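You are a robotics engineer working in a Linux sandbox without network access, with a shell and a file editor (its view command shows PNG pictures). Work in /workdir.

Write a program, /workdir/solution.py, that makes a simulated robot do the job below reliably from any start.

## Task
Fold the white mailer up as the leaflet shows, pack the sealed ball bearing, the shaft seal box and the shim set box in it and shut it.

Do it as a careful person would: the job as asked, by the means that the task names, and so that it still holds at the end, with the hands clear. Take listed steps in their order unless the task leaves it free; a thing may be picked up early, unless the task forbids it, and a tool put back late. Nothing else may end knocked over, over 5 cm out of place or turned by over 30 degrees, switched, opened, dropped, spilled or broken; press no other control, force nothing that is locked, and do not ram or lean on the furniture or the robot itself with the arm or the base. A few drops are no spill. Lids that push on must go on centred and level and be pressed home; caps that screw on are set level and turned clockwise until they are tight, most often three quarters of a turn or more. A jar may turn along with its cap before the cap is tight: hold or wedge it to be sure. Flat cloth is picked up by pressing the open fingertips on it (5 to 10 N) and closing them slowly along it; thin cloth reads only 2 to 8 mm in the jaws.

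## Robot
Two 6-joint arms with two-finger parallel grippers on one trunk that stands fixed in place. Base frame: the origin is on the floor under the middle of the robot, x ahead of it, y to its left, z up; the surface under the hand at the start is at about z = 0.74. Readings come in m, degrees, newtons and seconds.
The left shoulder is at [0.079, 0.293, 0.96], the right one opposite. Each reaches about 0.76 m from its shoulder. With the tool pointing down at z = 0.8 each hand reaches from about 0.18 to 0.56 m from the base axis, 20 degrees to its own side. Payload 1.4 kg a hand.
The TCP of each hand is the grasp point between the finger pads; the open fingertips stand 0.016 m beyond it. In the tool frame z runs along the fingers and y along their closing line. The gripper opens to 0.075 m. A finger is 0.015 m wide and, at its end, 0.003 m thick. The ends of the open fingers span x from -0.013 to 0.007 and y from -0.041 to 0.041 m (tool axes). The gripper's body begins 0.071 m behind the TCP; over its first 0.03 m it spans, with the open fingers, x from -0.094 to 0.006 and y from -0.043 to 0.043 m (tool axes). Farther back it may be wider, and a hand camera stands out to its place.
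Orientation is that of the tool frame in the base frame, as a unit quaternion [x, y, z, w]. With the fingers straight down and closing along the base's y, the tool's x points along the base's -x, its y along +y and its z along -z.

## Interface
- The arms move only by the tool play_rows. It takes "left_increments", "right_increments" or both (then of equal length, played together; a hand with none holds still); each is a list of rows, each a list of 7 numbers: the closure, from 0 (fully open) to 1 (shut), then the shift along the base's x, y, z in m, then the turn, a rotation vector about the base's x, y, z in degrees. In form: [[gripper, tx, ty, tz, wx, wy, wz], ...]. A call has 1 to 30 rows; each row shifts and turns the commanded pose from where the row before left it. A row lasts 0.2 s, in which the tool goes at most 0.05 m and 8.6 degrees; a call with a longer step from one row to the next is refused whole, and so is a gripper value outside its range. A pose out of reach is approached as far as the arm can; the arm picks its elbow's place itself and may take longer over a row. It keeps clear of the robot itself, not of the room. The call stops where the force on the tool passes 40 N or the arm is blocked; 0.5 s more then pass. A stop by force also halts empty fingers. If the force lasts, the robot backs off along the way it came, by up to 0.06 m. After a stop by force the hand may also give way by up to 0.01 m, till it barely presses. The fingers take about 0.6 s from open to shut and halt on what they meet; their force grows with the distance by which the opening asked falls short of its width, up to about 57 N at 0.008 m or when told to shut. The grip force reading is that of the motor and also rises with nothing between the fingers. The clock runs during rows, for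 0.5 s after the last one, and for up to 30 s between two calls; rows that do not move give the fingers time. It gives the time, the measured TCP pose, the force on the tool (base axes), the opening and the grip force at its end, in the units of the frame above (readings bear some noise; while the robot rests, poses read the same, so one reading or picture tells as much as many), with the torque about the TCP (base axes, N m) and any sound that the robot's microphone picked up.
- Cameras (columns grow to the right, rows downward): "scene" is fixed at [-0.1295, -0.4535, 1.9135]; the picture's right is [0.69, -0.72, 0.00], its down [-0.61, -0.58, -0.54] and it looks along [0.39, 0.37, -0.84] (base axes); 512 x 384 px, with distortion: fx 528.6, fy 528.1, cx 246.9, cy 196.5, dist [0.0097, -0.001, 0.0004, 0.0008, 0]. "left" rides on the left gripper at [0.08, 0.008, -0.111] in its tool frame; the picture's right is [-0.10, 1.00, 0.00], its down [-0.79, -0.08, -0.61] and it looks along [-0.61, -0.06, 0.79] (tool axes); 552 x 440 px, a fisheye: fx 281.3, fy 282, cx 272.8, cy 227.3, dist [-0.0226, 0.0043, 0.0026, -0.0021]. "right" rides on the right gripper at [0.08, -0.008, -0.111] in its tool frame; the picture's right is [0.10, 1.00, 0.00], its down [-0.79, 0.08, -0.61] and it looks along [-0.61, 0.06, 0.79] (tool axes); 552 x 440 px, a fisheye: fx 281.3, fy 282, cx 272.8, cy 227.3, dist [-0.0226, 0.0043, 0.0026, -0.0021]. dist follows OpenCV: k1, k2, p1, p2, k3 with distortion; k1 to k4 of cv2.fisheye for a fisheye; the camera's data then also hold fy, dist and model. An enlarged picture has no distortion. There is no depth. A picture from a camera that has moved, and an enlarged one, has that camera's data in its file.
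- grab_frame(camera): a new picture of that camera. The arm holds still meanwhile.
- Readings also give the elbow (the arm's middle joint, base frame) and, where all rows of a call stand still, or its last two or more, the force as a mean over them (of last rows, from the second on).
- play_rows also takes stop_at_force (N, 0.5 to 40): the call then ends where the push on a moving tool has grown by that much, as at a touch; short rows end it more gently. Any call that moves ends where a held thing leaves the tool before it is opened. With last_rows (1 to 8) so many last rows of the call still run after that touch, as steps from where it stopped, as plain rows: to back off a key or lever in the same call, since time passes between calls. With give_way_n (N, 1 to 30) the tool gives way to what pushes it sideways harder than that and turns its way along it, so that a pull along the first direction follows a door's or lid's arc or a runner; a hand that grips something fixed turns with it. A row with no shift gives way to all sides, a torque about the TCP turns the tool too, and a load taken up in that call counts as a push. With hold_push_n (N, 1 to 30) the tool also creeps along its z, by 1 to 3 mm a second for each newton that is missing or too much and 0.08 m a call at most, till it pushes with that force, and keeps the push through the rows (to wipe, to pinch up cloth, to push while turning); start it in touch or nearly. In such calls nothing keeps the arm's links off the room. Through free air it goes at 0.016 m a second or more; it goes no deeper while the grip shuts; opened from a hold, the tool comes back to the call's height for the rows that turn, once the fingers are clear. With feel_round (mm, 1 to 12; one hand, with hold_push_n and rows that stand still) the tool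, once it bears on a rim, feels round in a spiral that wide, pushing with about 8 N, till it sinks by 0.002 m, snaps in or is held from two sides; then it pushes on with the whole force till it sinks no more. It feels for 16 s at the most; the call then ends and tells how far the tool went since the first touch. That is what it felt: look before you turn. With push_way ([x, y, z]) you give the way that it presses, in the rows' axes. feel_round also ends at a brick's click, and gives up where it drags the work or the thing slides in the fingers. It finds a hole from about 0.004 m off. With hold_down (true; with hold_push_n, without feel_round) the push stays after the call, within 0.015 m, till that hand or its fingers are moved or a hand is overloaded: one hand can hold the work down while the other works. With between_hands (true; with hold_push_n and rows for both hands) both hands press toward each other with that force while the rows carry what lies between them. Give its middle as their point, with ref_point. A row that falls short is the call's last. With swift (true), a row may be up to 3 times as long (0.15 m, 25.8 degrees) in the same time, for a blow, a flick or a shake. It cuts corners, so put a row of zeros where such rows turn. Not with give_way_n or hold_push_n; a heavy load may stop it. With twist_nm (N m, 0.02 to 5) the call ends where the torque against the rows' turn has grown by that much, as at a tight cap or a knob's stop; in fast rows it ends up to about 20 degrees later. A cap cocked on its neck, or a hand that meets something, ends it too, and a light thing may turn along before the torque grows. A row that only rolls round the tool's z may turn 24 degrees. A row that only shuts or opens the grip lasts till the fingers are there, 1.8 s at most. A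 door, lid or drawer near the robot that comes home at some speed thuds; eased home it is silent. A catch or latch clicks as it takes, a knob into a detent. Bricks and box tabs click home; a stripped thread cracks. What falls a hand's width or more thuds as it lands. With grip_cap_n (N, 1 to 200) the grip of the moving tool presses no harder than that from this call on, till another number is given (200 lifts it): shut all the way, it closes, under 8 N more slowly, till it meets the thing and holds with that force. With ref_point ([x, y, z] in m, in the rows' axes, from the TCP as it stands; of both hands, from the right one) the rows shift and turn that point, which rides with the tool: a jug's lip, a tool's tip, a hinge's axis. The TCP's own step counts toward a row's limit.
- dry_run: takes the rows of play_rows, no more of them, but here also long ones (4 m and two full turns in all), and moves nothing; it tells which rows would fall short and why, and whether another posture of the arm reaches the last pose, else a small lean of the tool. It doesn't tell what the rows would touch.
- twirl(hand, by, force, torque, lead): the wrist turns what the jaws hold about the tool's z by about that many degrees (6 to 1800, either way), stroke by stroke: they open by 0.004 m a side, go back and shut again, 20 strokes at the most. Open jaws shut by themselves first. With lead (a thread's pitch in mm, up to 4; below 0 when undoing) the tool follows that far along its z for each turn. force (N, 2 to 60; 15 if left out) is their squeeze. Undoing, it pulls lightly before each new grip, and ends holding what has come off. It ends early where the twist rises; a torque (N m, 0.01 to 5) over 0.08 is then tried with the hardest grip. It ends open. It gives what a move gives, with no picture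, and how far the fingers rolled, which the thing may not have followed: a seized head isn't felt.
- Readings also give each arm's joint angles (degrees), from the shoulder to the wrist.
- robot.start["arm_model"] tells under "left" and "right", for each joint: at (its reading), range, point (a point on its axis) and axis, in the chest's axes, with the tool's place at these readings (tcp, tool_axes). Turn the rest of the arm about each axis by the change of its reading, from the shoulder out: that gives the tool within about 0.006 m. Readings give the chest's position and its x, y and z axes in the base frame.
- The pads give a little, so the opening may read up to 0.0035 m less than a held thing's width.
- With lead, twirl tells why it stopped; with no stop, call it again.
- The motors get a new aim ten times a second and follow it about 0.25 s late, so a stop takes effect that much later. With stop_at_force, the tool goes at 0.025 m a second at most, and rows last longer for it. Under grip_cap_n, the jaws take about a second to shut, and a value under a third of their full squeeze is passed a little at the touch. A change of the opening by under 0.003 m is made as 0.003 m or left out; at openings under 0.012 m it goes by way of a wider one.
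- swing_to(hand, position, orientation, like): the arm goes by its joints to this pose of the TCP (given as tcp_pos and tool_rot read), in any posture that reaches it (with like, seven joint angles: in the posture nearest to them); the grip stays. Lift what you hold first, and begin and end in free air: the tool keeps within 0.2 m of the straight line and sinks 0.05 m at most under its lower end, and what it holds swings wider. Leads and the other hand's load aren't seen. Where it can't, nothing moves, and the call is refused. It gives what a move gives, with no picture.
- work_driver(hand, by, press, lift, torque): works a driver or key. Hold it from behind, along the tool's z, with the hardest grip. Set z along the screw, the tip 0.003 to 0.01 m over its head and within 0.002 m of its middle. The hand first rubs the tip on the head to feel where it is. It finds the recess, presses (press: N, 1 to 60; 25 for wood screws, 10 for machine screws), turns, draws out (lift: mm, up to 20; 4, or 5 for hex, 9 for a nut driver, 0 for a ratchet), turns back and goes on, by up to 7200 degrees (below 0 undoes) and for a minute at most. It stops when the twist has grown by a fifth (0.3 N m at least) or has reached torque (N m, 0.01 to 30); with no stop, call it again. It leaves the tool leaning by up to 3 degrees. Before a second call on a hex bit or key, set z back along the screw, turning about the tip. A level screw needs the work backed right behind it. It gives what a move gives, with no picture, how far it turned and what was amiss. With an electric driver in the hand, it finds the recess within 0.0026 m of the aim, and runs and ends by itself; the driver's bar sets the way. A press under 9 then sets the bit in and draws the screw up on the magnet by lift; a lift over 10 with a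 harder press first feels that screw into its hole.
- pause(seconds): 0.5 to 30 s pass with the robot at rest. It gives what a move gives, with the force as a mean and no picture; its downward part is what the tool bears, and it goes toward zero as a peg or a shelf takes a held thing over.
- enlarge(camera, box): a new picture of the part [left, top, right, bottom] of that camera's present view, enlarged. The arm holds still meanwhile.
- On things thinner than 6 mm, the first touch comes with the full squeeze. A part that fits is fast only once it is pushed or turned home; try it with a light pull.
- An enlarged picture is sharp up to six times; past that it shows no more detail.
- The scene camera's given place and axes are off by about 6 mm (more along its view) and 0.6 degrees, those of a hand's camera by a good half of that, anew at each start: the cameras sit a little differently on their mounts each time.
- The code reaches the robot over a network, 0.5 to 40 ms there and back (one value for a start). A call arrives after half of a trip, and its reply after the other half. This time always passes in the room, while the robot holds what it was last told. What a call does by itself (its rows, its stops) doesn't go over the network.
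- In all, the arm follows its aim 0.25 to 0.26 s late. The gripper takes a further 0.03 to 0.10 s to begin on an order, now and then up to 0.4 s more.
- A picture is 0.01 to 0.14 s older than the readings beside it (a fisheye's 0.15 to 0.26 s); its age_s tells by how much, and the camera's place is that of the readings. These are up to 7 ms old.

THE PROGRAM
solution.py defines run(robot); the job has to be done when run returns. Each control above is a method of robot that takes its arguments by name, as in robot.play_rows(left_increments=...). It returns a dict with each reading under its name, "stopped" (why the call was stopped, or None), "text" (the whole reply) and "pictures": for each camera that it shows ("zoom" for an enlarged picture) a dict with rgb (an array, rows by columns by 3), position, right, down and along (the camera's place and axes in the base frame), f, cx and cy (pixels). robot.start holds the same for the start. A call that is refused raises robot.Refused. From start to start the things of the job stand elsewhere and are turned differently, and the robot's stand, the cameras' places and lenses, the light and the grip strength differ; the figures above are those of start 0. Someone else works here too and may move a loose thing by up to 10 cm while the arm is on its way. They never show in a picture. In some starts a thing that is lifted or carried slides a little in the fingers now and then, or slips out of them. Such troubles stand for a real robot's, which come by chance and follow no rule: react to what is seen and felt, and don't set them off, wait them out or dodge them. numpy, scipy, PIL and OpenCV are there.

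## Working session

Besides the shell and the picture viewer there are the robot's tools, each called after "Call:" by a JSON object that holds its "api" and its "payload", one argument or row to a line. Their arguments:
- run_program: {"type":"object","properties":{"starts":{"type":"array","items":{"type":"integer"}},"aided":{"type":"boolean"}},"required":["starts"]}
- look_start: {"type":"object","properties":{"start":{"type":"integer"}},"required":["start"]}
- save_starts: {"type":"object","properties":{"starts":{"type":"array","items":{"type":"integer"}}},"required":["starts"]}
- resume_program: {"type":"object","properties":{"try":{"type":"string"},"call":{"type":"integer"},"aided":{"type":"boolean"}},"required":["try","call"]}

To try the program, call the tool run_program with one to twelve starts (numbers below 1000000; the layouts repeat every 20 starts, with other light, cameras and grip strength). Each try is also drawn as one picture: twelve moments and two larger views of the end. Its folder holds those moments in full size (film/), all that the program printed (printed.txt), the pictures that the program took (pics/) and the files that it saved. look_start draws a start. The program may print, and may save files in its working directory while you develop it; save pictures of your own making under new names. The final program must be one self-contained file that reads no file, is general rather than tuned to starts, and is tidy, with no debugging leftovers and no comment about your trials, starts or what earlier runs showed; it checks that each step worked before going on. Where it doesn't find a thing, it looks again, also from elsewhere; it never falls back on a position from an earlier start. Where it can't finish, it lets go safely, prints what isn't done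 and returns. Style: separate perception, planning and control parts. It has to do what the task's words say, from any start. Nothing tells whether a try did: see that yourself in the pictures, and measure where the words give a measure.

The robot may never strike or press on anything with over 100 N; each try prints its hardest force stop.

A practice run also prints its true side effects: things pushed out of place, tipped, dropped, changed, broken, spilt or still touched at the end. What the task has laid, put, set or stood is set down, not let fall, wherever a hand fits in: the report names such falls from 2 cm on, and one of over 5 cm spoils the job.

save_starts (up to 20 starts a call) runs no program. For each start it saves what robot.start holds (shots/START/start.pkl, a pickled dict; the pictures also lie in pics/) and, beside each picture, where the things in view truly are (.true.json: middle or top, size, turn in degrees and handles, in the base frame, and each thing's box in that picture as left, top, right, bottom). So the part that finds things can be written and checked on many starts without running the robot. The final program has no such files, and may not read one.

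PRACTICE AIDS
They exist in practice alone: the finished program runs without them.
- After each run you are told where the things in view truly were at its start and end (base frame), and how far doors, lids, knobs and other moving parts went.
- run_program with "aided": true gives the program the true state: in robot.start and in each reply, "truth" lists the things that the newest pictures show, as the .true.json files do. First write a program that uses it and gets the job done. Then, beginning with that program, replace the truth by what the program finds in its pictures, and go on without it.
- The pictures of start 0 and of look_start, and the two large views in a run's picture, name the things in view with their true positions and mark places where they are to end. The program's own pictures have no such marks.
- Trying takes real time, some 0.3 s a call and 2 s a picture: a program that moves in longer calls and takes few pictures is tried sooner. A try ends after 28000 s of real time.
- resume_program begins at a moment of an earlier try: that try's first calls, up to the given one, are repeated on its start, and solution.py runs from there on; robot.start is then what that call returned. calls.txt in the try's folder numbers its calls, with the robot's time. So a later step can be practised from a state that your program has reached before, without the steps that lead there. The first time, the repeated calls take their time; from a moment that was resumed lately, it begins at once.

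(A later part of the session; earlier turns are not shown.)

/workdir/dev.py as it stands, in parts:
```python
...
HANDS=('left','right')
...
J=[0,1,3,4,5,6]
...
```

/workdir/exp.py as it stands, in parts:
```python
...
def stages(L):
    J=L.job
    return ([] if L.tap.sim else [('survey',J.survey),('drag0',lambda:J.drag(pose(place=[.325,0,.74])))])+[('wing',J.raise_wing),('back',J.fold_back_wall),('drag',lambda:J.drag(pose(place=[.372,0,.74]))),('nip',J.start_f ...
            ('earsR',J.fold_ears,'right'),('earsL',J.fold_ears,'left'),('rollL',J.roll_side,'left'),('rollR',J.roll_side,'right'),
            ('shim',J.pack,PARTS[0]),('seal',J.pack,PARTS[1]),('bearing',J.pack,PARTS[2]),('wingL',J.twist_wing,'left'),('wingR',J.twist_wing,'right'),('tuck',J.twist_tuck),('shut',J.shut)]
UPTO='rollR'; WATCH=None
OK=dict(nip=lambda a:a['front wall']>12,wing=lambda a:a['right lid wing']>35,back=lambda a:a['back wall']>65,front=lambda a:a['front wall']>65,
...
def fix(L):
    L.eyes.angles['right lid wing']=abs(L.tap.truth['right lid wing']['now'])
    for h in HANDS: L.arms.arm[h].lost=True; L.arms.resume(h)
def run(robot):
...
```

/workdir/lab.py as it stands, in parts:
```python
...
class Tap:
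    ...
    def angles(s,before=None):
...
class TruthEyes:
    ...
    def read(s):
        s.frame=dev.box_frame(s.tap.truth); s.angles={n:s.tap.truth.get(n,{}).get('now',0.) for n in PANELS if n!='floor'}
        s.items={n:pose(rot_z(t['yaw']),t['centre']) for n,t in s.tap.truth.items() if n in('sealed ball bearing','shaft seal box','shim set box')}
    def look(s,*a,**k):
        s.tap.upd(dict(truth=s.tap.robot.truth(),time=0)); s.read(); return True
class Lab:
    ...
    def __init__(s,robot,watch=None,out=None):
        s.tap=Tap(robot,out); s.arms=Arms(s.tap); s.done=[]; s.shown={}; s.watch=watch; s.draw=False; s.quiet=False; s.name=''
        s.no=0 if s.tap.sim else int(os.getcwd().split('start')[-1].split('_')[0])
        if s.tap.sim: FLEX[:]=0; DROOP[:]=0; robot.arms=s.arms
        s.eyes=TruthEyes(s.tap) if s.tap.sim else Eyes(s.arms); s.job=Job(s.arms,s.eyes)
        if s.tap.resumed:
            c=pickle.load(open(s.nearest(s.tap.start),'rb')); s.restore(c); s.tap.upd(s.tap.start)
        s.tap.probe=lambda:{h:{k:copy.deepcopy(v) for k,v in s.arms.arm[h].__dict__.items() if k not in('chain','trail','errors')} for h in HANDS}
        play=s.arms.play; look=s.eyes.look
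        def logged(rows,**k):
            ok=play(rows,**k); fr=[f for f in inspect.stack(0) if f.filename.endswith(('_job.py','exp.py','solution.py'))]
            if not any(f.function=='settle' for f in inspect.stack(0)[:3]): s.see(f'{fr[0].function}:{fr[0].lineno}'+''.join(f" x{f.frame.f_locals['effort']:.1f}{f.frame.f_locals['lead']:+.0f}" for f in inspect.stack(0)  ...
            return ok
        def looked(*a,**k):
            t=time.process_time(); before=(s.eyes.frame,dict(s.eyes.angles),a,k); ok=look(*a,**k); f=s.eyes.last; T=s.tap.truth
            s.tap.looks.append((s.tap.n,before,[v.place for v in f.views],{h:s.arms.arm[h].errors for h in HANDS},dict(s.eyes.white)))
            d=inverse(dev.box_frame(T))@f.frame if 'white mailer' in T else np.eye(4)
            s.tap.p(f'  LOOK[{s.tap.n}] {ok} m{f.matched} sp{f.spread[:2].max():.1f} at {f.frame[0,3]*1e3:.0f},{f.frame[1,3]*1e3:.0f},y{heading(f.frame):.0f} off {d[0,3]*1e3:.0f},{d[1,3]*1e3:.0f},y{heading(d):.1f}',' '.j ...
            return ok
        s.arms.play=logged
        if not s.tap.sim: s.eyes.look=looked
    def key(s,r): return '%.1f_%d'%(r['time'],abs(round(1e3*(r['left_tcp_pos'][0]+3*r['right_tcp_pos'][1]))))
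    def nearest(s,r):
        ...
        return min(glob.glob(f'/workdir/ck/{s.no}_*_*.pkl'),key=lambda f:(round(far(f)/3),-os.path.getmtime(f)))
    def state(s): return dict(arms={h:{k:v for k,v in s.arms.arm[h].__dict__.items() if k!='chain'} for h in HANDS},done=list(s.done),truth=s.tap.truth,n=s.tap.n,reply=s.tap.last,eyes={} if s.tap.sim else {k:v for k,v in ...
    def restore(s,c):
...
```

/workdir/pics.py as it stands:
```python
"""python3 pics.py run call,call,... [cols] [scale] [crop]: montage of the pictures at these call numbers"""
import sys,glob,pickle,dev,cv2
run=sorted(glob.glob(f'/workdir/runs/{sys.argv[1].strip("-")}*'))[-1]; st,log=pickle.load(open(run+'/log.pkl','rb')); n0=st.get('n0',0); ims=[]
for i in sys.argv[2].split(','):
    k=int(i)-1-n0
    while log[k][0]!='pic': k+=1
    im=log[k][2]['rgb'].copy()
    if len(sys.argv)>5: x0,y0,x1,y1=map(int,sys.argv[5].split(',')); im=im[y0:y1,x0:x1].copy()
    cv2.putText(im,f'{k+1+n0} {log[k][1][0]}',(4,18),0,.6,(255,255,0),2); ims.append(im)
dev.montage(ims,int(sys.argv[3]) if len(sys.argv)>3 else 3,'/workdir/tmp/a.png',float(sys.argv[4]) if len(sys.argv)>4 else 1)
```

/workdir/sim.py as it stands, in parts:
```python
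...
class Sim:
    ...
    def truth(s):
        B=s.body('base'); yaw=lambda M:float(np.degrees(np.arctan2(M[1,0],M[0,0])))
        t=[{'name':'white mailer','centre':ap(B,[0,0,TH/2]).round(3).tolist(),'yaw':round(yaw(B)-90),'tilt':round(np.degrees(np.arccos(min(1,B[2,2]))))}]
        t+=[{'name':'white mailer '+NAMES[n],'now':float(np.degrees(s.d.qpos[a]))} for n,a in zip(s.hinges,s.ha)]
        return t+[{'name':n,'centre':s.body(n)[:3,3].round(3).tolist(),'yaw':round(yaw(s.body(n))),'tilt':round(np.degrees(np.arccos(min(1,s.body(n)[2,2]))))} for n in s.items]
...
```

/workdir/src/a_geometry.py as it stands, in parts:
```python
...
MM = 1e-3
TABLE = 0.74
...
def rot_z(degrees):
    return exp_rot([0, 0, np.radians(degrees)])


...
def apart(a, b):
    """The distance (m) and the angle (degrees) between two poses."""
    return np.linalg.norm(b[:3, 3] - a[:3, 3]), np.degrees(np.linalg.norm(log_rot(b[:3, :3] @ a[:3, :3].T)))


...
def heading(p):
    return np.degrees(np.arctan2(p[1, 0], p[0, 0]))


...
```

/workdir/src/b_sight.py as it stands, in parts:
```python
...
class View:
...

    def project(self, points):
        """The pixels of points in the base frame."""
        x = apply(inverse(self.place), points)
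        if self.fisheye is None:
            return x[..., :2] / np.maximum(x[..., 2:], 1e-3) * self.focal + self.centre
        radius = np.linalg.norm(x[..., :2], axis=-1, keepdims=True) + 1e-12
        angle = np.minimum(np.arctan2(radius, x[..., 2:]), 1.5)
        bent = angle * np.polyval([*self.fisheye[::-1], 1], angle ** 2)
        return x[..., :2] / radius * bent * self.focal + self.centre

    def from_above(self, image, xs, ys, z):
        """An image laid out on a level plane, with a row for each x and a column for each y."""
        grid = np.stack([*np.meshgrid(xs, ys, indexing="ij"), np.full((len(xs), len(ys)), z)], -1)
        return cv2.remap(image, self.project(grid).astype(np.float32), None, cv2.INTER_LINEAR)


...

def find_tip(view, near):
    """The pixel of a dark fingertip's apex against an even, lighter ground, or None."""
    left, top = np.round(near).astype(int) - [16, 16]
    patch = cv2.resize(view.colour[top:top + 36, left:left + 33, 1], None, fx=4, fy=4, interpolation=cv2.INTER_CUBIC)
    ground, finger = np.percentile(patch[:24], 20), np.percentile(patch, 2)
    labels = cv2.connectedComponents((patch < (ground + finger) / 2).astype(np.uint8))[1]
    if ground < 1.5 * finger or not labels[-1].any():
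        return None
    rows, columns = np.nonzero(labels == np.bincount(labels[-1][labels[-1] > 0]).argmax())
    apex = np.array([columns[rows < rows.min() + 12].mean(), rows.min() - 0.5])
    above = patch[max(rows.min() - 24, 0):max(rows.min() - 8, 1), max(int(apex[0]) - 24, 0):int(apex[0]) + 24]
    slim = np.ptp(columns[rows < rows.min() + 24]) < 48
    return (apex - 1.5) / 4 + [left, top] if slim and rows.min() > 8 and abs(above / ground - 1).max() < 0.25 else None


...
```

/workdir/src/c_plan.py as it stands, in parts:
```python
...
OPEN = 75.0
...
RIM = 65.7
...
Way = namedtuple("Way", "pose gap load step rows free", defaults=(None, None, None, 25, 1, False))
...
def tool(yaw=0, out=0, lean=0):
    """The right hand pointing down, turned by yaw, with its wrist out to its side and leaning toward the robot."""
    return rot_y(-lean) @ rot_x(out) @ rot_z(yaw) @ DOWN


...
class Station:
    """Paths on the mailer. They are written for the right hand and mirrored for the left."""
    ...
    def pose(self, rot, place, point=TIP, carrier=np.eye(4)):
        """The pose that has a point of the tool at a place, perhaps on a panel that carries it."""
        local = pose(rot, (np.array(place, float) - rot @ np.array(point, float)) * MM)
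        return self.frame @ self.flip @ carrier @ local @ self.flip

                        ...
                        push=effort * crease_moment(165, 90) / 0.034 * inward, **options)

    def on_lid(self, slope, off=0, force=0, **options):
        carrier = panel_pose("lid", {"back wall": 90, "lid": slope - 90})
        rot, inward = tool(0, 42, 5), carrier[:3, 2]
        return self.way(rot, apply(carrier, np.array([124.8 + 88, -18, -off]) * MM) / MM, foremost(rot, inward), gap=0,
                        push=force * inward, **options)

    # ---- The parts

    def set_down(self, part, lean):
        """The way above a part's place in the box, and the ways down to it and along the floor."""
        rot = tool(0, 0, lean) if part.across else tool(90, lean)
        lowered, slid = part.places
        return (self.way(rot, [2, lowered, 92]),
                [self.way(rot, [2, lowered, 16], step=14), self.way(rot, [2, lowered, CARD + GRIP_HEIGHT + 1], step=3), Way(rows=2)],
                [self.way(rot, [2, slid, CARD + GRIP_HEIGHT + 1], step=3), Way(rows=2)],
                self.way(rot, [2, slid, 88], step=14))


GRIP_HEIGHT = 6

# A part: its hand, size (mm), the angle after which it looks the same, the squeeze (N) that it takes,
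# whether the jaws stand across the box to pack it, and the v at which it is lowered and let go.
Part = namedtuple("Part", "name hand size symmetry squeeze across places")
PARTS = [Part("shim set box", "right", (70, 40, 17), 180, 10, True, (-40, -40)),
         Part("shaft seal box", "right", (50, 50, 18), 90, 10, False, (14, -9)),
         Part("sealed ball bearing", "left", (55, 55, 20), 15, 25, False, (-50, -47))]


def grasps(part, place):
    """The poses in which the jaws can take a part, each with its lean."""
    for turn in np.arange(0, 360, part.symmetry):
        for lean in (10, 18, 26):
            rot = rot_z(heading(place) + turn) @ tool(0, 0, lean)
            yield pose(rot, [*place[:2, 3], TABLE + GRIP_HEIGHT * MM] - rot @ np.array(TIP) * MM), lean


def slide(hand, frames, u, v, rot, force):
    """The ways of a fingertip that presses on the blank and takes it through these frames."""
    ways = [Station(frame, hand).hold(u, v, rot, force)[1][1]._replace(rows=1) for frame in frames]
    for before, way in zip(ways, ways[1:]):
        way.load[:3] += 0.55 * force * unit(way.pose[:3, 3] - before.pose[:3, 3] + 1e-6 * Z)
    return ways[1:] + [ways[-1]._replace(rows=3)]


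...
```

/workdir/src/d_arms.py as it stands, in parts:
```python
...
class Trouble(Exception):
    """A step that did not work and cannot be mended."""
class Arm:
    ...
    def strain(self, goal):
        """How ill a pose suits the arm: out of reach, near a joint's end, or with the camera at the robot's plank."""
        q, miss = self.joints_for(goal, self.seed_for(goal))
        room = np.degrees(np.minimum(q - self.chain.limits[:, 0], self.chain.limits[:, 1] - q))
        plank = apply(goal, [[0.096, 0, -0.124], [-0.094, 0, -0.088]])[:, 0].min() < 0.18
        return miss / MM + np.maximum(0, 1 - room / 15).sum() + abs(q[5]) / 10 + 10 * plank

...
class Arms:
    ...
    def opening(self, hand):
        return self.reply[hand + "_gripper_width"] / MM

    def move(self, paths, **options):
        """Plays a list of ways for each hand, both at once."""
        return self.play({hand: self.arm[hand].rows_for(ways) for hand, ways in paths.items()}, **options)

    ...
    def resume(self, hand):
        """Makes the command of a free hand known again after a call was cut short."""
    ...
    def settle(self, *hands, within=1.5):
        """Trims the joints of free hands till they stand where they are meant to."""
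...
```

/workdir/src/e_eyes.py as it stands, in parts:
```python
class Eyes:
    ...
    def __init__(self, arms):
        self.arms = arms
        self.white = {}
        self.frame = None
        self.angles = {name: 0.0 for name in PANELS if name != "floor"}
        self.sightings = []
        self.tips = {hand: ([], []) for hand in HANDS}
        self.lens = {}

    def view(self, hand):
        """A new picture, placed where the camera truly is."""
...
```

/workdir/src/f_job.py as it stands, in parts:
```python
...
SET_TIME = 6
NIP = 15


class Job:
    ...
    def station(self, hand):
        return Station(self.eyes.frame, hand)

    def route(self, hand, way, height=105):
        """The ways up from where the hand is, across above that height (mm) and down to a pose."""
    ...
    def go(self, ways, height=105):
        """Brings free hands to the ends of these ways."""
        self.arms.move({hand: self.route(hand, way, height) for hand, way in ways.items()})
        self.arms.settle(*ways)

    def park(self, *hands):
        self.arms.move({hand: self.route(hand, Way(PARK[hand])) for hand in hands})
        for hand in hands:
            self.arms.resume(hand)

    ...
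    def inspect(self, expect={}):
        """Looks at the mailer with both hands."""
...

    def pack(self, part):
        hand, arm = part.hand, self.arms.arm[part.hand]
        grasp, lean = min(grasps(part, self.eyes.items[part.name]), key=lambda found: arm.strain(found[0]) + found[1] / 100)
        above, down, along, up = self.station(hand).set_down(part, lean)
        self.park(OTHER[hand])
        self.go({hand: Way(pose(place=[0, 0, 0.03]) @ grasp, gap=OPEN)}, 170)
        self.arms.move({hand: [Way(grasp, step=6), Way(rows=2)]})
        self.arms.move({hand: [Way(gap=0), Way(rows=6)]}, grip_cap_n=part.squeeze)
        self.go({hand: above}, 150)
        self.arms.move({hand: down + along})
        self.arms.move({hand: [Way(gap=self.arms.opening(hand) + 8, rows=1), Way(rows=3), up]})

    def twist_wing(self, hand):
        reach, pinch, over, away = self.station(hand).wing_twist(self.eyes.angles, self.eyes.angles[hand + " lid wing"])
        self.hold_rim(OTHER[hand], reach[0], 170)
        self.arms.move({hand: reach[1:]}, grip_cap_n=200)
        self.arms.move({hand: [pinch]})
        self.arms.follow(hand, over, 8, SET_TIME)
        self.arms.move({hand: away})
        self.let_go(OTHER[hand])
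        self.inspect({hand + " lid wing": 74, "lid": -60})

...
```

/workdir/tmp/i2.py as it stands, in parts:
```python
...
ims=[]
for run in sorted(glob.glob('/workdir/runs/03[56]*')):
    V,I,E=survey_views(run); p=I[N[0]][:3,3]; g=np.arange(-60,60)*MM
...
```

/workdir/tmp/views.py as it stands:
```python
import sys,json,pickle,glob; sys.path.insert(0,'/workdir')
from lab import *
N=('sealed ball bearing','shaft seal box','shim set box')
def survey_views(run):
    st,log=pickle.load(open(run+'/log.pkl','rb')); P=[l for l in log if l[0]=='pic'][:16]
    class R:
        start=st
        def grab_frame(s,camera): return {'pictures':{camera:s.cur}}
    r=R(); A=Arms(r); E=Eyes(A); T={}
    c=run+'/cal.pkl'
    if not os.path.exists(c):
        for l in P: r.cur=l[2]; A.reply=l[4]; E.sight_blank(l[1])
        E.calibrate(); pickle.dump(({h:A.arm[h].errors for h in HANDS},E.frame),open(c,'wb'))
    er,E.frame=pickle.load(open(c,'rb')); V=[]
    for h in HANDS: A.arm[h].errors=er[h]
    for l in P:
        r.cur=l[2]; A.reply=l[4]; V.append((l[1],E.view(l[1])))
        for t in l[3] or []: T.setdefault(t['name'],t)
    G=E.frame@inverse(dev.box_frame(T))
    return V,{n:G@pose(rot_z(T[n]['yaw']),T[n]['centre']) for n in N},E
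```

View /workdir/tmp/a.png

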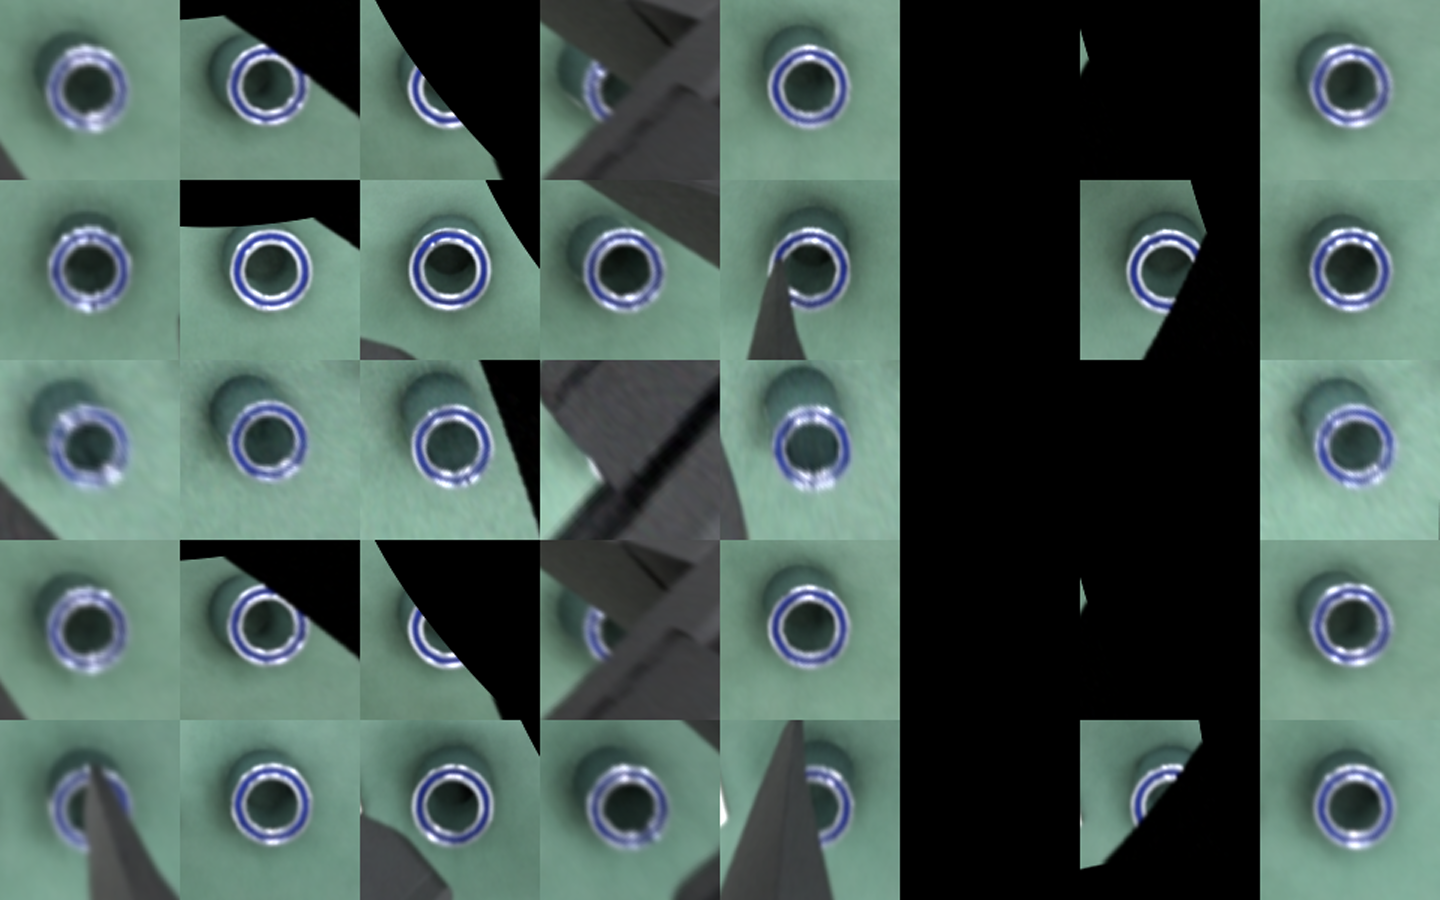

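```bash
cd /workdir && python3 - <<'E'
import re
p='src/a_geometry.py'; s=open(p).read()
s+='''

# ---- The parts

# A part: its hand, size (mm), the angle after which it looks the same, the squeeze (N) that it takes,
# whether the jaws stand across the box to pack it, and the v at which it is lowered and let go.
Part = namedtuple("Part", "name colour hand size symmetry squeeze across places")
PARTS = [Part("shim set box", "yellow", "right", (70, 40, 17), 180, 10, True, (-40, -40)),
         Part("shaft seal box", "purple", "right", (50, 50, 18), 90, 10, False, (14, -9)),
         Part("sealed ball bearing", "blue", "left", (55, 55, 20), 15, 25, False, (-50, -47))]
'''
open(p,'w').write(s)
p='src/c_plan.py'; s=open(p).read()
i=s.index('# A part: its hand'); j=s.index('def grasps')
s=s[:i].rstrip('\n')+'\n\n\n'+s[j:]
open(p,'w').write(s)
p='src/b_sight.py'; s=open(p).read()
s=s.replace('''    def project(self, points):''','''    def tinted(self, name):
        """Where the picture has the colour of a part."""
        red, green, blue = self.colour.transpose(2, 0, 1) + 0.02
        return {"yellow": (green > 1.5 * blue) & (red > 1.05 * green) & (red < 1.7 * green),
                "purple": (red > 1.12 * green) & (blue > 1.12 * green) & (blue < 1.4 * red),
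                "blue": (blue > 1.1 * green) & (blue > 1.12 * red)}[name].astype(np.uint8)

    def project(self, points):''')
s=s.replace('''def find_tip(''','''CELL = 1.5
XS, YS = np.arange(100, 800, CELL) * MM, np.arange(-650, 650, CELL) * MM


def find_carton(view, part, floor):
    """The pose of a small carton and how well (up to 1) its outline fits. What its foot and its top share is its plan."""
    mask = view.tinted(part.colour)
    cv2.drawContours(mask, cv2.findContours(mask, cv2.RETR_EXTERNAL, cv2.CHAIN_APPROX_SIMPLE)[0], -1, 1, -1)
    plan = np.minimum(*(view.from_above(mask.astype(np.float32), XS, YS, floor + z * MM) for z in (0, part.size[2])))
    best = None, 0
    for outline in cv2.findContours((plan > 0.5).astype(np.uint8), cv2.RETR_EXTERNAL, cv2.CHAIN_APPROX_SIMPLE)[0]:
        (column, row), sides, angle = cv2.minAreaRect(outline)
        ratios = (np.sort(sides)[::-1] + 1) * CELL / part.size[:2]
        score = np.minimum(ratios, 1 / ratios).prod() * cv2.contourArea(outline) / max(np.prod(sides), 1)
        if score > best[1]:
            place = XS[0] + row * CELL * MM, YS[0] + column * CELL * MM, floor
            best = pose(rot_z(90 * (sides[0] > sides[1]) - angle), place), score
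    return best


def find_bearing(view, part, floor):
    """The pose of the bearing and how much (up to 1) of its blue seal shows as a ring."""
    plan = view.from_above(view.tinted(part.colour).astype(np.float32), XS, YS, floor + part.size[2] * MM)
    span = np.arange(-27, 28) * CELL
    radius = np.hypot(*np.meshgrid(span, span))
    ring, rest = abs(radius - 21.5) < 2, (radius < 13) | (abs(radius - 35) < 5)
    scores = cv2.filter2D(plan, -1, (ring / ring.sum() - 2 * rest / rest.sum()).astype(np.float32))
    row, column = np.unravel_index(cv2.GaussianBlur(scores, (0, 0), 1).argmax(), scores.shape)
    return pose(place=[XS[row], YS[column], floor]), scores[row, column]


def find_part(view, part, floor=TABLE):
    return (find_bearing if part.colour == "blue" else find_carton)(view, part, floor)


def find_tip(''')
open(p,'w').write(s)
E
cat > tmp/i3.py <<'E'
from views import *
def show(v,I):
    out=[]
    for p in PARTS:
        P,sc=find_part(v,p)
        if P is None or sc<.3: out.append(' '*22); continue
        d=(P-I[p.name])[:2,3]/MM; a=(heading(P)-heading(I[p.name])+p.symmetry/2)%p.symmetry-p.symmetry/2
        out.append(f'{sc:.2f} {d[0]:4.0f},{d[1]:4.0f},{a if p.symmetry>20 else 0:4.0f}   ')
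    return '|'.join(out)
for run in sorted(glob.glob('/workdir/runs/03[56]*'))[1:]:
    V,I,E=survey_views(run); print(run)
    for h,v in V:
        s=show(v,I)
        if s.replace('|','').strip(): print(h[0],s)
E
cd tmp && time python3 i3.py
```

```text
/workdir/runs/035_start16
l 0.80   -2,   2,  -1   |0.77   -2,   2,  -3   |1.00   -1,  -0,   0   
r 0.80   -1,   1,  -1   |0.85   -1,   1,   0   |1.00   -1,  -2,   0   
l 0.85   -1,   7,   0   |0.79   -1,   7,   1   |0.97   -1,  -0,   0   
r 0.48   10,  -0,  20   |0.89   -4,   0,  -0   |0.94   -2,  -6,   0   
l 0.74   -2,  -1,  -0   |0.75   -0,  -1,   2   |0.98   -1,  -0,   0   
r 0.77    1,   4,  -0   |0.92   -1,  -1,   0   |0.47   -1, -11,   0   
l                       |                      |1.00   -1,  -5,   0   
r 0.68    1,   4,  -1   |0.85    1,   0,  -1   |                      
l 0.72    0,  -4,   0   |0.67    3,  -9,  -2   |0.81   -1,  -0,   0   
r 0.85   -1,  -0,  -1   |0.89   -1,  -0,  -1   |                      
l 0.65   -7,  -6,   3   |                      |                      
r                       |                      |0.42   -2,  -5,   0   
l                       |                      |0.70    1,  -3,   0   
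r 0.49    4,  18, -83   |                      |                      
l                       |                      |0.99   -1,  -0,   0   
r 0.82   -2,  -2,  -0   |0.89   -2,  -3,   0   |                      
/workdir/runs/035_start18
l 0.85    2,  -1,  -0   |0.86    2,  -2,   1   |0.99   -3,  -1,   0   
r 0.81    2,   1,   1   |0.83    2,   2,   2   |0.63   -5,  -3,   0   
l                       |0.83   -1,   3,   5   |1.00   -6,  -1,   0   
r                       |0.77   -0,   2,   2   |0.48   -6,  -7,   0   
l 0.84    2,   2,   0   |0.64   -1,  -3,   5   |0.98   -3,   0,   0   
r 0.70    9,   1,   1   |0.33    9,  17, -14   |                      
r 0.82    2,   4,   0   |0.82    2,   5,   0   |                      
l 0.78    2,   1,   0   |0.69    2,  -3,   2   |1.00   -2,   0,   0   
r 0.88    2,   1,  -0   |0.88    1,   2,   2   |                      
l 0.83   -0,  -2,  -0   |0.53    1, -16,  -2   |                      
r 0.87    2,   1,  -0   |                      |                      
l 0.83    0,   4,   1   |                      |1.00   -3,   3,   0   
r 0.83    2,   0,  -0   |0.90    1,   1,   2   |                      
/workdir/runs/036_start11
l 0.78    3,  -2,   0   |0.84    3,  -1,   1   |1.00   -0,  -2,   0   
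r 0.84    1,   1,  -0   |0.82    1,   1,   2   |0.99   -3,  -1,   0   
l 0.47   17,   9, -89   |0.79   -3,   4,   0   |0.89   -3,  -2,   0   
r                       |0.88   -4,  -1,  -1   |0.73   -3,  -7,   0   
l 0.60   -1,   1,   8   |0.53   -3,   2,   1   |0.39   -2,  -2,   0   
r 0.67    1,   0,  -0   |                      |0.31   -2,  -7,   0   
l                       |                      |0.30   -0,  -5,   0   
r 0.38   20,   8, -87   |                      |                      
l 0.52    2,  -5,   4   |                      |1.00   -2,  -1,   0   
r 0.86    0,   0,  -0   |0.71   -0,   4,   2   |0.34   -2,  -5,   0   
l 0.61   -1,  -7,   2   |0.71   -1,  -4,   0   |                      
r                       |                      |0.35   -3,  -2,   0   
l                       |0.72   -2,   0,  -1   |                      
r 0.33    8,  19, -30   |                      |                      
l 0.59   -0,  -1, -17   |                      |1.00   -3,   1,   0   
r 0.84    0,  -1,   0   |                      |0.74   -0, -10,   0   
/workdir/runs/036_start6
l 0.79    6,  -0,   2   |0.73    6,   0,   1   |0.70   -1,  -0,   0   
r 0.83    4,   4,   1   |                      |0.94   -3,  -0,   0   
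l 0.47   19,   4, -39   |0.65   -1,   8,   4   |0.99   -4,   1,   0   
r                       |0.85   -2,   3,   1   |0.91   -3,  -6,   0   
l 0.70    2,   4,  -4   |0.55   -3,   7,   3   |0.97   -3,   1,   0   
r                       |0.87    1,   2,   1   |0.48   -3,  -5,   0   
l                       |                      |1.00   -3,  -2,   0   
r                       |0.83    3,   5,   1   |                      
l 0.69    6,  -6,  -3   |                      |0.55   -3,   3,   0   
r 0.88    3,   2,  -0   |0.30   -2, -12,  42   |                      
l 0.62    1,  -8,  -3   |0.58    2,  -6,  -1   |                      
l                       |0.58   -2,   5,   1   |0.43   -4,  -0,   0   
l 0.69    4,   7,   5   |                      |1.00   -3,   3,   0   
r 0.86    2,   0,   0   |0.85    2,   0,   1   |                      
real	0m15.280s
user	0m14.245s
sys	0m1.024s
```

```bash
cd /workdir && python3 - <<'E'
p='src/b_sight.py'; s=open(p).read()
s=s.replace("ratios = (np.sort(sides)[::-1] + 1) * CELL / part.size[:2]","ratios = (np.sort(sides)[::-1] * CELL + 0.1) / part.size[:2]")
open(p,'w').write(s)

p='src/e_eyes.py'; s=open(p).read()
s=s.replace('''        self.lens = {}
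''','''        self.lens = {}
        self.parts = {}
''')
s+='''
    def sight(self, part, view, floor=TABLE):
        """Notes where a part lies if a picture shows all of it, and tells whether it does."""
        place, score = find_part(view, part, floor)
        if score > 0.72:
            self.parts[part] = place
        return score > 0.72
'''
open(p,'w').write(s)

p='src/c_plan.py'; s=open(p).read()
i=s.index('    def set_down('); j=s.index('def slide(')
s=s[:i]+'''    def set_down(self, part, lean):
        """The ways from beside the box over its wall, those down to its floor and along it, and the way out."""
        rot = tool(0, 0, lean) if part.across else tool(90, lean)
        lowered, slid = part.places

        def way(v, z, **options):
            return self.way(rot, [2, v, z + GRIP_HEIGHT], **options)

        return ([way(-185, CARRY), way(-150, RIM + 12), way(lowered, RIM + 12), Way(rows=2)],
                [way(lowered, 12, step=14), way(lowered, CARD, step=3), Way(rows=2), way(slid, CARD, step=3), Way(rows=2)],
                way(slid, RIM + 20, step=14))


GRIP_HEIGHT = 6
CARRY = 28


def raised(p, height):
    return pose(place=height * MM * Z) @ p


def grasps(part, place):
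    """The poses in which the jaws can take a part, each with its lean."""
    for turn in np.arange(0, 360, part.symmetry):
        for lean in (10, 18, 26):
            rot = rot_z(heading(place) + turn) @ tool(0, 0, lean)
            yield pose(rot, place[:3, 3] + GRIP_HEIGHT * MM * Z - rot @ np.array(TIP) * MM), lean


'''+s[j:]
s+='''
# Where it stands to search the table.
SEARCH = [(tool(0, 5, 15), (430, -250, 930)), (tool(10, 10, 30), (520, -190, 940)), (tool(0, 5, 0), (310, -270, 930)),
          (tool(0, 0, 10), (400, -120, 960)), (tool(-20, 20, 20), (480, -330, 900))]
'''
open(p,'w').write(s)

p='src/d_arms.py'; s=open(p).read()
s=s.replace("return miss / MM + np.maximum(0, 1 - room / 15).sum() + abs(q[5]) / 10 + 10 * plank",
"stretch = np.maximum(0, 1 - room[2] / 35)\n        return miss / MM + np.maximum(0, 1 - room / 15).sum() + stretch + abs(q[5]) / 10 + 10 * plank")
open(p,'w').write(s)

p='src/f_job.py'; s=open(p).read()
i=s.index('    def pack('); j=s.index('    def twist_wing(')
s=s[:i]+'''    def search(self, part):
        """Looks over the table with both hands till one sees the part."""
        for rot, place in SEARCH:
            self.arms.move({hand: self.route(hand, Station(np.eye(4), hand).way(rot, place, gap=OPEN), HIGH) for hand in HANDS})
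            for hand in HANDS:
                self.arms.resume(hand)
            if any(self.eyes.sight(part, self.eyes.view(hand)) for hand in (part.hand, OTHER[part.hand])):
                return
        raise Trouble(f"the {part.name} is nowhere to be seen")

    def holds(self, part):
        return abs(self.arms.opening(part.hand) - part.size[1] + 1) < 5

    def pick(self, part):
        """Takes a part up, after a last look from right above it, and tells how the hand leans to it."""
        hand, arm = part.hand, self.arms.arm[part.hand]
        for _ in range(6):
            if part not in self.eyes.parts:
                self.search(part)
            self.park(OTHER[hand])
            place = self.eyes.parts.pop(part)
            guess, lean = min(grasps(part, place), key=lambda found: arm.strain(found[0]) + found[1] / 100)
            self.go({hand: Way(raised(guess, 55), gap=OPEN)}, HIGH)
            if not self.eyes.sight(part, self.eyes.view(hand)):
                continue
            grasp = min((found[0] for found in grasps(part, self.eyes.parts[part])), key=lambda p: apart(p, guess)[1])
            if apart(grasp, guess)[0] > 20 * MM or apart(grasp, guess)[1] > 15:
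                continue
            self.arms.move({hand: [Way(raised(grasp, 22), step=12), Way(grasp, step=6), Way(rows=2)]})
            self.arms.settle(hand, within=2)
            self.arms.move({hand: [Way(gap=0), Way(rows=6)]}, grip_cap_n=part.squeeze)
            if self.holds(part) and self.arms.move({hand: [Way(raised(grasp, CARRY), step=10)]}, carrying=True) and self.holds(part):
                return lean
            self.arms.move({hand: [Way(gap=OPEN, rows=3), Way(raised(grasp, 55))]})
            self.arms.resume(hand)
        raise Trouble(f"the {part.name} could not be picked up")

    def pack(self, part):
        hand = part.hand
        lean = self.pick(part)
        over, down, up = self.station(hand).set_down(part, lean)
        self.arms.move({hand: over}, carrying=True)
        self.arms.settle(hand, within=2)
        self.arms.move({hand: down}, carrying=True)
        self.arms.move({hand: [Way(gap=self.arms.opening(hand) + 9, rows=1), Way(rows=3), up]})

'''+s[j:]
s=s.replace("NIP = 15\n","NIP = 15\nHIGH = 170\n")
open(p,'w').write(s)

p='lab.py'; s=open(p).read()
s=s.replace('''    def look(s,*a,**k):
        s.tap.upd''','''    parts={}
    def view(s,h): return None
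    def sight(s,part,view,floor=TABLE):
        s.look(); P=s.items[part.name].copy(); P[2,3]=floor; s.parts[part]=P; return True
    def look(s,*a,**k):
        s.tap.upd''')
s=s.replace('''        if not s.tap.sim: s.eyes.look=looked
''','''        sight=s.eyes.sight
        def sighted(part,view,*a):
            ok=sight(part,view,*a); P,sc=find_part(view,part,*a); t=s.tap.truth.get(part.name)
            s.tap.p(f'  SIGHT[{s.tap.n}] {part.colour} {sc:.2f}',*([P[:2,3]/MM,round(heading(P)),'truth',np.array(t['centre'])/MM,t['yaw']] if P is not None and t else [])); return ok
        if not s.tap.sim: s.eyes.look=looked; s.eyes.sight=sighted
''').replace("('arms','look','last','lens','views')","('arms','look','sight','last','lens','views')")
open(p,'w').write(s)
p='exp.py'; s=open(p).read()
s=s.replace("UPTO='rollR'","UPTO='bearing'").replace("    L.eyes.angles['right lid wing']=abs(L.tap.truth['right lid wing']['now'])\n","")
s=s.replace("('bearing',J.pack,PARTS[2])","('bearing',lambda:(J.pack(PARTS[2]),J.inspect({'lid':-60,'right lid wing':40})))")
open(p,'w').write(s)
E
time python3 exp.py shim bearing | cut -c1-220 | grep -v "^\[[0-9]*\] park"
```

```text
-- shim
[2] 199 l(55,252,188) e(-0,2,-2) w75 r(56,-252,189) e(1,-2,-1) w75 BW=89 FW=89 LBE=90 LFE=90 LIW=90 LOW=90 LWT=90 L=-63 RBE=90 RFE=90 RIW=90 RLW=42 ROW=90 RWT=90 box=375,0,0,y0,t0 
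[4] go r(44,-290,59) e(-1,-0,-2) w75   REACH {'right': (0.145, [-14, 46, 95, 58, 90, 116])}
[7] 224 r(43,-290,4) e(-2,-1,-2) w75  
[10] 226 r(44,-290,5) e(-1,-1,-1) w40  i_shim set box|rp:10 i_shim set box|rm:10
[12] 227 r(44,-290,33) e(-1,-1,-1) w40  i_shim set box|rp:10 i_shim set box|rm:10
[14] 237 r(-1,-40,80) e(-3,-0,-3) w40 set=1,-40,84 i_shim set box|rp:10 i_shim set box|rm:10
[17] 239 r(1,-42,9) e(-1,-2,-0) w40 set=3,-42,11 i_shim set box|rp:10 i_shim set box|rm:10 b|i_shim set box:2
[19] 240 r(3,-40,92) e(1,-0,1) w49  i_shim set box|rp:10 i_shim set box|rm:10 b|i_shim set box:1
== shim done: call 19 t=27 BW=89 FW=89 LBE=90 LFE=90 LIW=90 LOW=90 LWT=90 L=-63 RBE=90 RFE=90 RIW=90 RLW=42 ROW=90 RWT=90 box=375,0,0,y0,t0 set=3,-42,11
-- seal
[21] 199 l(55,250,188) e(-0,0,-2) w75 r(55,-252,188) e(-0,-2,-2) w75  
[23] go r(213,-195,59) e(-1,1,-2) w75   REACH {'right': (0.296, [-5, 101, 27, 86, 73, 116])}
[28] 224 r(214,-198,3) e(-2,0,-3) w75  
[31] 226 r(215,-198,5) e(-1,0,-1) w50  i_shaft seal box|rp:12 i_shaft seal box|rm:12
[33] 227 r(214,-198,32) e(-2,0,-2) w50  i_shaft seal box|rp:10 i_shaft seal box|rm:10
[35] 237 r(-0,14,81) e(-2,-0,-3) w50 RLW=45 seal=-1,15,85 i_shaft seal box|rp:10 i_shaft seal box|rm:10 b|i_shim set box:1
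[40] 239 r(2,-9,8) e(-0,-0,-1) w50 seal=1,-7,12 set=3,-52,11 i_shaft seal box|rp:10 i_shaft seal box|rm:10 b|i_shim set box:1 b|i_shaft seal box:2
[42] 240 r(2,-9,92) e(-0,-0,0) w59  i_shaft seal box|rp:10 i_shaft seal box|rm:10 b|i_shim set box:1
== seal done: call 42 t=61 BW=89 FW=89 LBE=90 LFE=90 LIW=90 LOW=90 LWT=90 L=-64 RBE=90 RFE=90 RIW=90 RLW=45 ROW=90 RWT=90 box=375,0,0,y0,t0 seal=1,-7,12 set=3,-52,11
-- bearing
[44] 199 l(55,250,188) e(-0,0,-2) w75 r(54,-251,189) e(-1,-1,-1) w75  b|i_shim set box:1
[46] go l(100,336,59) e(-2,2,-2) w75  b|i_shim set box:1 REACH {'left': (0.178, [-21, 61, 66, 76, 84, 116])}
[49] 224 l(100,333,4) e(-2,-1,-2) w75  
[52] 226 l(101,334,5) e(-1,-0,-1) w55  i_sealed ball bearing|lp:26 i_sealed ball bearing|lm:26
[54] 227 l(98,334,28) e(-4,-0,-6) w55  i_sealed ball bearing|lp:25 i_sealed ball bearing|lm:25 b|i_shim set box:1
[56] 237 l(-3,51,77) e(-5,1,-6) w55 ball=-3,50,81 i_sealed ball bearing|lp:25 i_sealed ball bearing|lm:25 b|i_shim set box:1
[60] 239 l(-0,52,8) e(-2,5,-1) w55 ball=0,50,13 i_sealed ball bearing|lp:25 i_sealed ball bearing|lm:26 b|i_shim set box:1 b|i_sealed ball bearing:8
[62] 240 l(3,48,93) e(1,1,1) w64 set=2,-52,11 i_sealed ball bearing|lp:25 i_sealed ball bearing|lm:25 b|i_sealed ball bearing:3 b|i_shim set box:1
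[63] inspect l(70,172,201) e(0,2,1) w75 r(70,-170,198) e(-0,0,-2) w75  b|i_sealed ball bearing:2 b|i_shim set box:1
== bearing done: call 63 t=97 BW=89 FW=89 LBE=90 LFE=90 LIW=90 LOW=90 LWT=90 L=-63 RBE=90 RFE=90 RIW=90 RLW=45 ROW=90 RWT=90 box=375,0,0,y0,t0 ball=0,50,13 seal=1,-7,12 set=2,-52,11
real	0m12.550s
user	0m11.851s
sys	0m0.205s
```

```bash
cd /workdir && sed -i 's/RIM + 12), way(lowered, RIM + 12)/RIM + 16), way(lowered, RIM + 16)/' src/c_plan.py && cat solution.py
```

```text
import sys; sys.path.insert(0,'/workdir'); from exp import run
```

Call:
{"api": "resume_program", "payload": {
  "try": "047_start11",
  "call": 265,
  "aided": true
}}

```text
start 11: the program ran to its end; ended at 600 s after 50 calls; force stops 0; side effects: none; picture: runs/048_start11/film.png
truly, at the start (base frame, m): white mailer middle [0.331, -0.001, 0.741], turned -90.0 degrees; sealed ball bearing middle [0.477, 0.334, 0.75], turned -121.0 degrees; white mailer inside top [0.335, -0.001, 0.743], turned -90.0 degrees; shaft seal box middle [0.584, -0.193, 0.749], turned -78.0 degrees; shim set box middle [0.42, -0.291, 0.748], turned 17.0 degrees; white mailer right outer wall middle [0.331, -0.131, 0.741], turned to 0.0 degrees (shut 90.0, open 0.0); white mailer right wall top middle [0.331, -0.166, 0.741], turned to 0.0 degrees (shut 90.0, open 0.0); white mailer right front ear middle [0.239, -0.123, 0.741], turned to -0.0 degrees (shut 90.0, open 0.0); white mailer right inner wall middle [0.331, -0.2, 0.741], turned to 0.0 degrees (shut 90.0, open 0.0); white mailer right back ear middle [0.423, -0.123, 0.741], turned to 0.0 degrees (shut 90.0, open 0.0); white mailer left front ear middle [0.24, 0.122, 0.741], turned to -0.0 degrees (shut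 90.0, open 0.0); white mailer front wall middle [0.238, -0.001, 0.741], turned to 0.0 degrees (shut 90.0, open 0.0); white mailer left outer wall middle [0.331, 0.129, 0.741], turned to 0.0 degrees (shut 90.0, open 0.0); white mailer left wall top middle [0.331, 0.164, 0.741], turned to 0.0 degrees (shut 90.0, open 0.0); white mailer back wall middle [0.424, -0.001, 0.741], turned to -0.0 degrees (shut 90.0, open 0.0); white mailer left inner wall middle [0.332, 0.198, 0.741], turned to 0.0 degrees (shut 90.0, open 0.0)
truly, at the end (base frame, m): white mailer middle [0.375, 0.004, 0.741], turned -93.0 degrees; sealed ball bearing middle [0.378, 0.048, 0.762], turned 155.0 degrees; white mailer inside top [0.379, 0.004, 0.743], turned -93.0 degrees; shaft seal box middle [0.38, -0.004, 0.752], turned -2.0 degrees; shim set box middle [0.374, -0.049, 0.751], turned -2.0 degrees; white mailer right lid wing middle [0.473, -0.102, 0.853], turned to 50.8 degrees (shut 90.0, open 0.0); white mailer left lid wing middle [0.493, 0.109, 0.838], turned to 0.0 degrees (shut 90.0, open 0.0); white mailer left wall top middle [0.38, 0.1, 0.805], turned to 90.0 degrees (shut 90.0, open 0.0); white mailer right wall top middle [0.37, -0.091, 0.805], turned to 88.6 degrees (shut 90.0, open 0.0); white mailer right back ear middle [0.405, -0.092, 0.772], turned to 89.5 degrees (shut 90.0, open 0.0); white mailer left outer wall middle [0.38, 0.103, 0.773], turned to 89.6 degrees (shut 90.0, open 0.0); white mailer left inner wall middle [0.379, 0.096, 0.773], turned to 89.3 degrees (shut 90.0, open 0.0); white mailer right outer wall middle [0.37, -0.094, 0.773], turned to 89.6 degrees (shut 90.0, open 0.0); white mailer right inner wall middle [0.371, -0.087, 0.774], turned to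 90.7 degrees (shut 90.0, open 0.0); white mailer lid middle [0.487, -0.001, 0.837], turned to -56.7 degrees (shut 90.0, open 0.0); white mailer tuck flap middle [0.561, -0.004, 0.885], turned to 0.0 degrees (shut 90.0, open 0.0)
truly, parts that move: white mailer right outer wall turns from 90 (shut) to 0 (open) degrees: 0 at the start, 0 to 90.3 on the way, 89.6 at the end; white mailer right wall top turns from 90 (shut) to 0 (open) degrees: 0 at the start, -0.4 to 98.7 on the way, 88.6 at the end; white mailer right front ear turns from 90 (shut) to 0 (open) degrees: -0 at the start, -0 to 89.9 on the way, 89.5 at the end; white mailer right inner wall turns from 90 (shut) to 0 (open) degrees: 0 at the start, -0.3 to 109.3 on the way, 90.7 at the end; white mailer right back ear turns from 90 (shut) to 0 (open) degrees: 0 at the start, 0 to 89.9 on the way, 89.5 at the end; white mailer left front ear turns from 90 (shut) to 0 (open) degrees: -0 at the start, -0 to 89.5 on the way, 89.5 at the end; white mailer front wall turns from 90 (shut) to 0 (open) degrees: 0 at the start, 0 to 89.3 on the way, 89.3 at the end; white mailer left outer wall turns from 90 (shut) to 0 (open) degrees: 0 at the start, 0 to 89.6 on the way, 89.6 at the end
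```

```bash
cd /workdir && cut -c1-230 runs/048_start11/log.txt; python3 pics.py 048 270,275,287,290,300,312,313 4 .7 2>&1 | tail -1
```

```text
-- shim
[268] 199 l(51,249,190) e(-0,-0,-0) w75 r(62,-254,191) e(-0,-3,1) w75 BW=89 FW=89 LBE=90 LFE=90 LIW=89 LOW=90 LWT=90 L=-63 RBE=90 RFE=90 RIW=91 RLW=40 ROW=90 RWT=89 box=381,0,0,y-2,t0 
  SIGHT[269] yellow 0.89 [ 416. -287.] 18 truth [ 420. -291.  748.] 17.0
[271] go r(50,-287,61) e(0,1,0) w75   REACH {'right': (0.145, [-13, 46, 93, 60, 91, 116])}
  SIGHT[272] yellow 0.91 [ 416. -290.] 17 truth [ 420. -291.  748.] 17.0
[273] 224 r(50,-289,7) e(1,2,1) w75  
[275] 226 r(49,-291,6) e(0,-0,-0) w39  
[276] 227 r(51,-293,32) e(2,-1,-2) w39  
[277] 237 r(2,-40,87) e(-0,-0,-1) w39 set=1,-42,89 
[278] 239 r(1,-40,10) e(-1,-0,1) w39 set=-0,-43,12 
[279] 240 r(5,-38,93) e(3,2,1) w48 set=-0,-43,11 
== shim done: call 280 t=523 BW=89 FW=89 LBE=90 LFE=90 LIW=89 LOW=90 LWT=90 L=-63 RBE=90 RFE=90 RIW=91 RLW=40 ROW=90 RWT=89 box=381,0,0,y-2,t0 set=-0,-43,11
-- seal
[281] 199 l(53,249,190) e(2,-0,-0) w75 r(61,-255,189) e(-1,-4,-1) w75  
  SIGHT[282] purple 0.88 [ 579. -188.] -77 truth [ 584. -193.  749.] -78.0
[284] go r(211,-184,64) e(1,2,3) w75   REACH {'right': (0.277, [28, 104, 27, 88, 108, -115])}
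  SIGHT[288] purple 0.89 [ 578. -190.] -77 truth [ 584. -193.  749.] -78.0
[289] 224 r(209,-188,6) e(-1,1,0) w75  
[290] 226 r(208,-189,4) e(-1,-0,-2) w50  
[291] 227 r(211,-188,33) e(2,0,-1) w50  
[292] 237 r(1,14,87) e(-1,0,-0) w50 L=-57 RLW=51 box=375,4,0,y-3,t0 seal=5,12,91 set=1,-43,11 
[293] 239 r(2,-6,10) e(0,3,1) w50 seal=4,-7,12 set=2,-52,11 
[294] 240 r(5,-7,93) e(3,2,2) w58 seal=4,-8,12 
== seal done: call 295 t=558 BW=90 FW=89 LBE=90 LFE=90 LIW=89 LOW=90 LWT=90 L=-57 RBE=90 RFE=90 RIW=91 RLW=51 ROW=90 RWT=89 box=375,4,0,y-3,t0 seal=4,-8,12 set=2,-52,11
-- bearing
[296] 199 l(53,248,190) e(2,-1,0) w75 r(63,-251,189) e(-0,-0,-1) w73  
  SIGHT[297] blue 1.00 [463. 338.] 0 truth [477. 334. 750.] -121.0
[299] go l(84,340,62) e(1,2,1) w75   REACH {'left': (0.172, [-23, 56, 76, 67, 83, 115])}
  SIGHT[303] blue 0.98 [464. 336.] 0 truth [477. 334. 750.] -121.0
[304] 224 l(83,335,6) e(-2,-0,-0) w75  
[305] 226 l(82,334,5) e(-2,-1,-1) w55  
[306] 227 l(81,334,28) e(-3,-1,-6) w55  
[307] 237 l(-3,52,84) e(-5,2,-4) w55 ball=-0,43,87 
[310] 239 l(-3,52,17) e(-5,5,9) w54 ball=-0,44,22 seal=5,-8,12 
[311] 240 l(5,47,92) e(3,0,0) w63 ball=1,44,22 
  LOOK[314] True m299 sp1.3 at 369,8,y-2 off -7,4,y1.0 L=-56/-57 RLW=50/51 1.0s
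== bearing done: call 315 t=600 BW=90 FW=89 LBE=90 LFE=90 LIW=89 LOW=90 LWT=90 L=-57 RBE=90 RFE=90 RIW=91 RLW=51 ROW=90 RWT=89 box=375,4,0,y-3,t0 ball=1,44,22 seal=5,-8,12 set=2,-53,11
```

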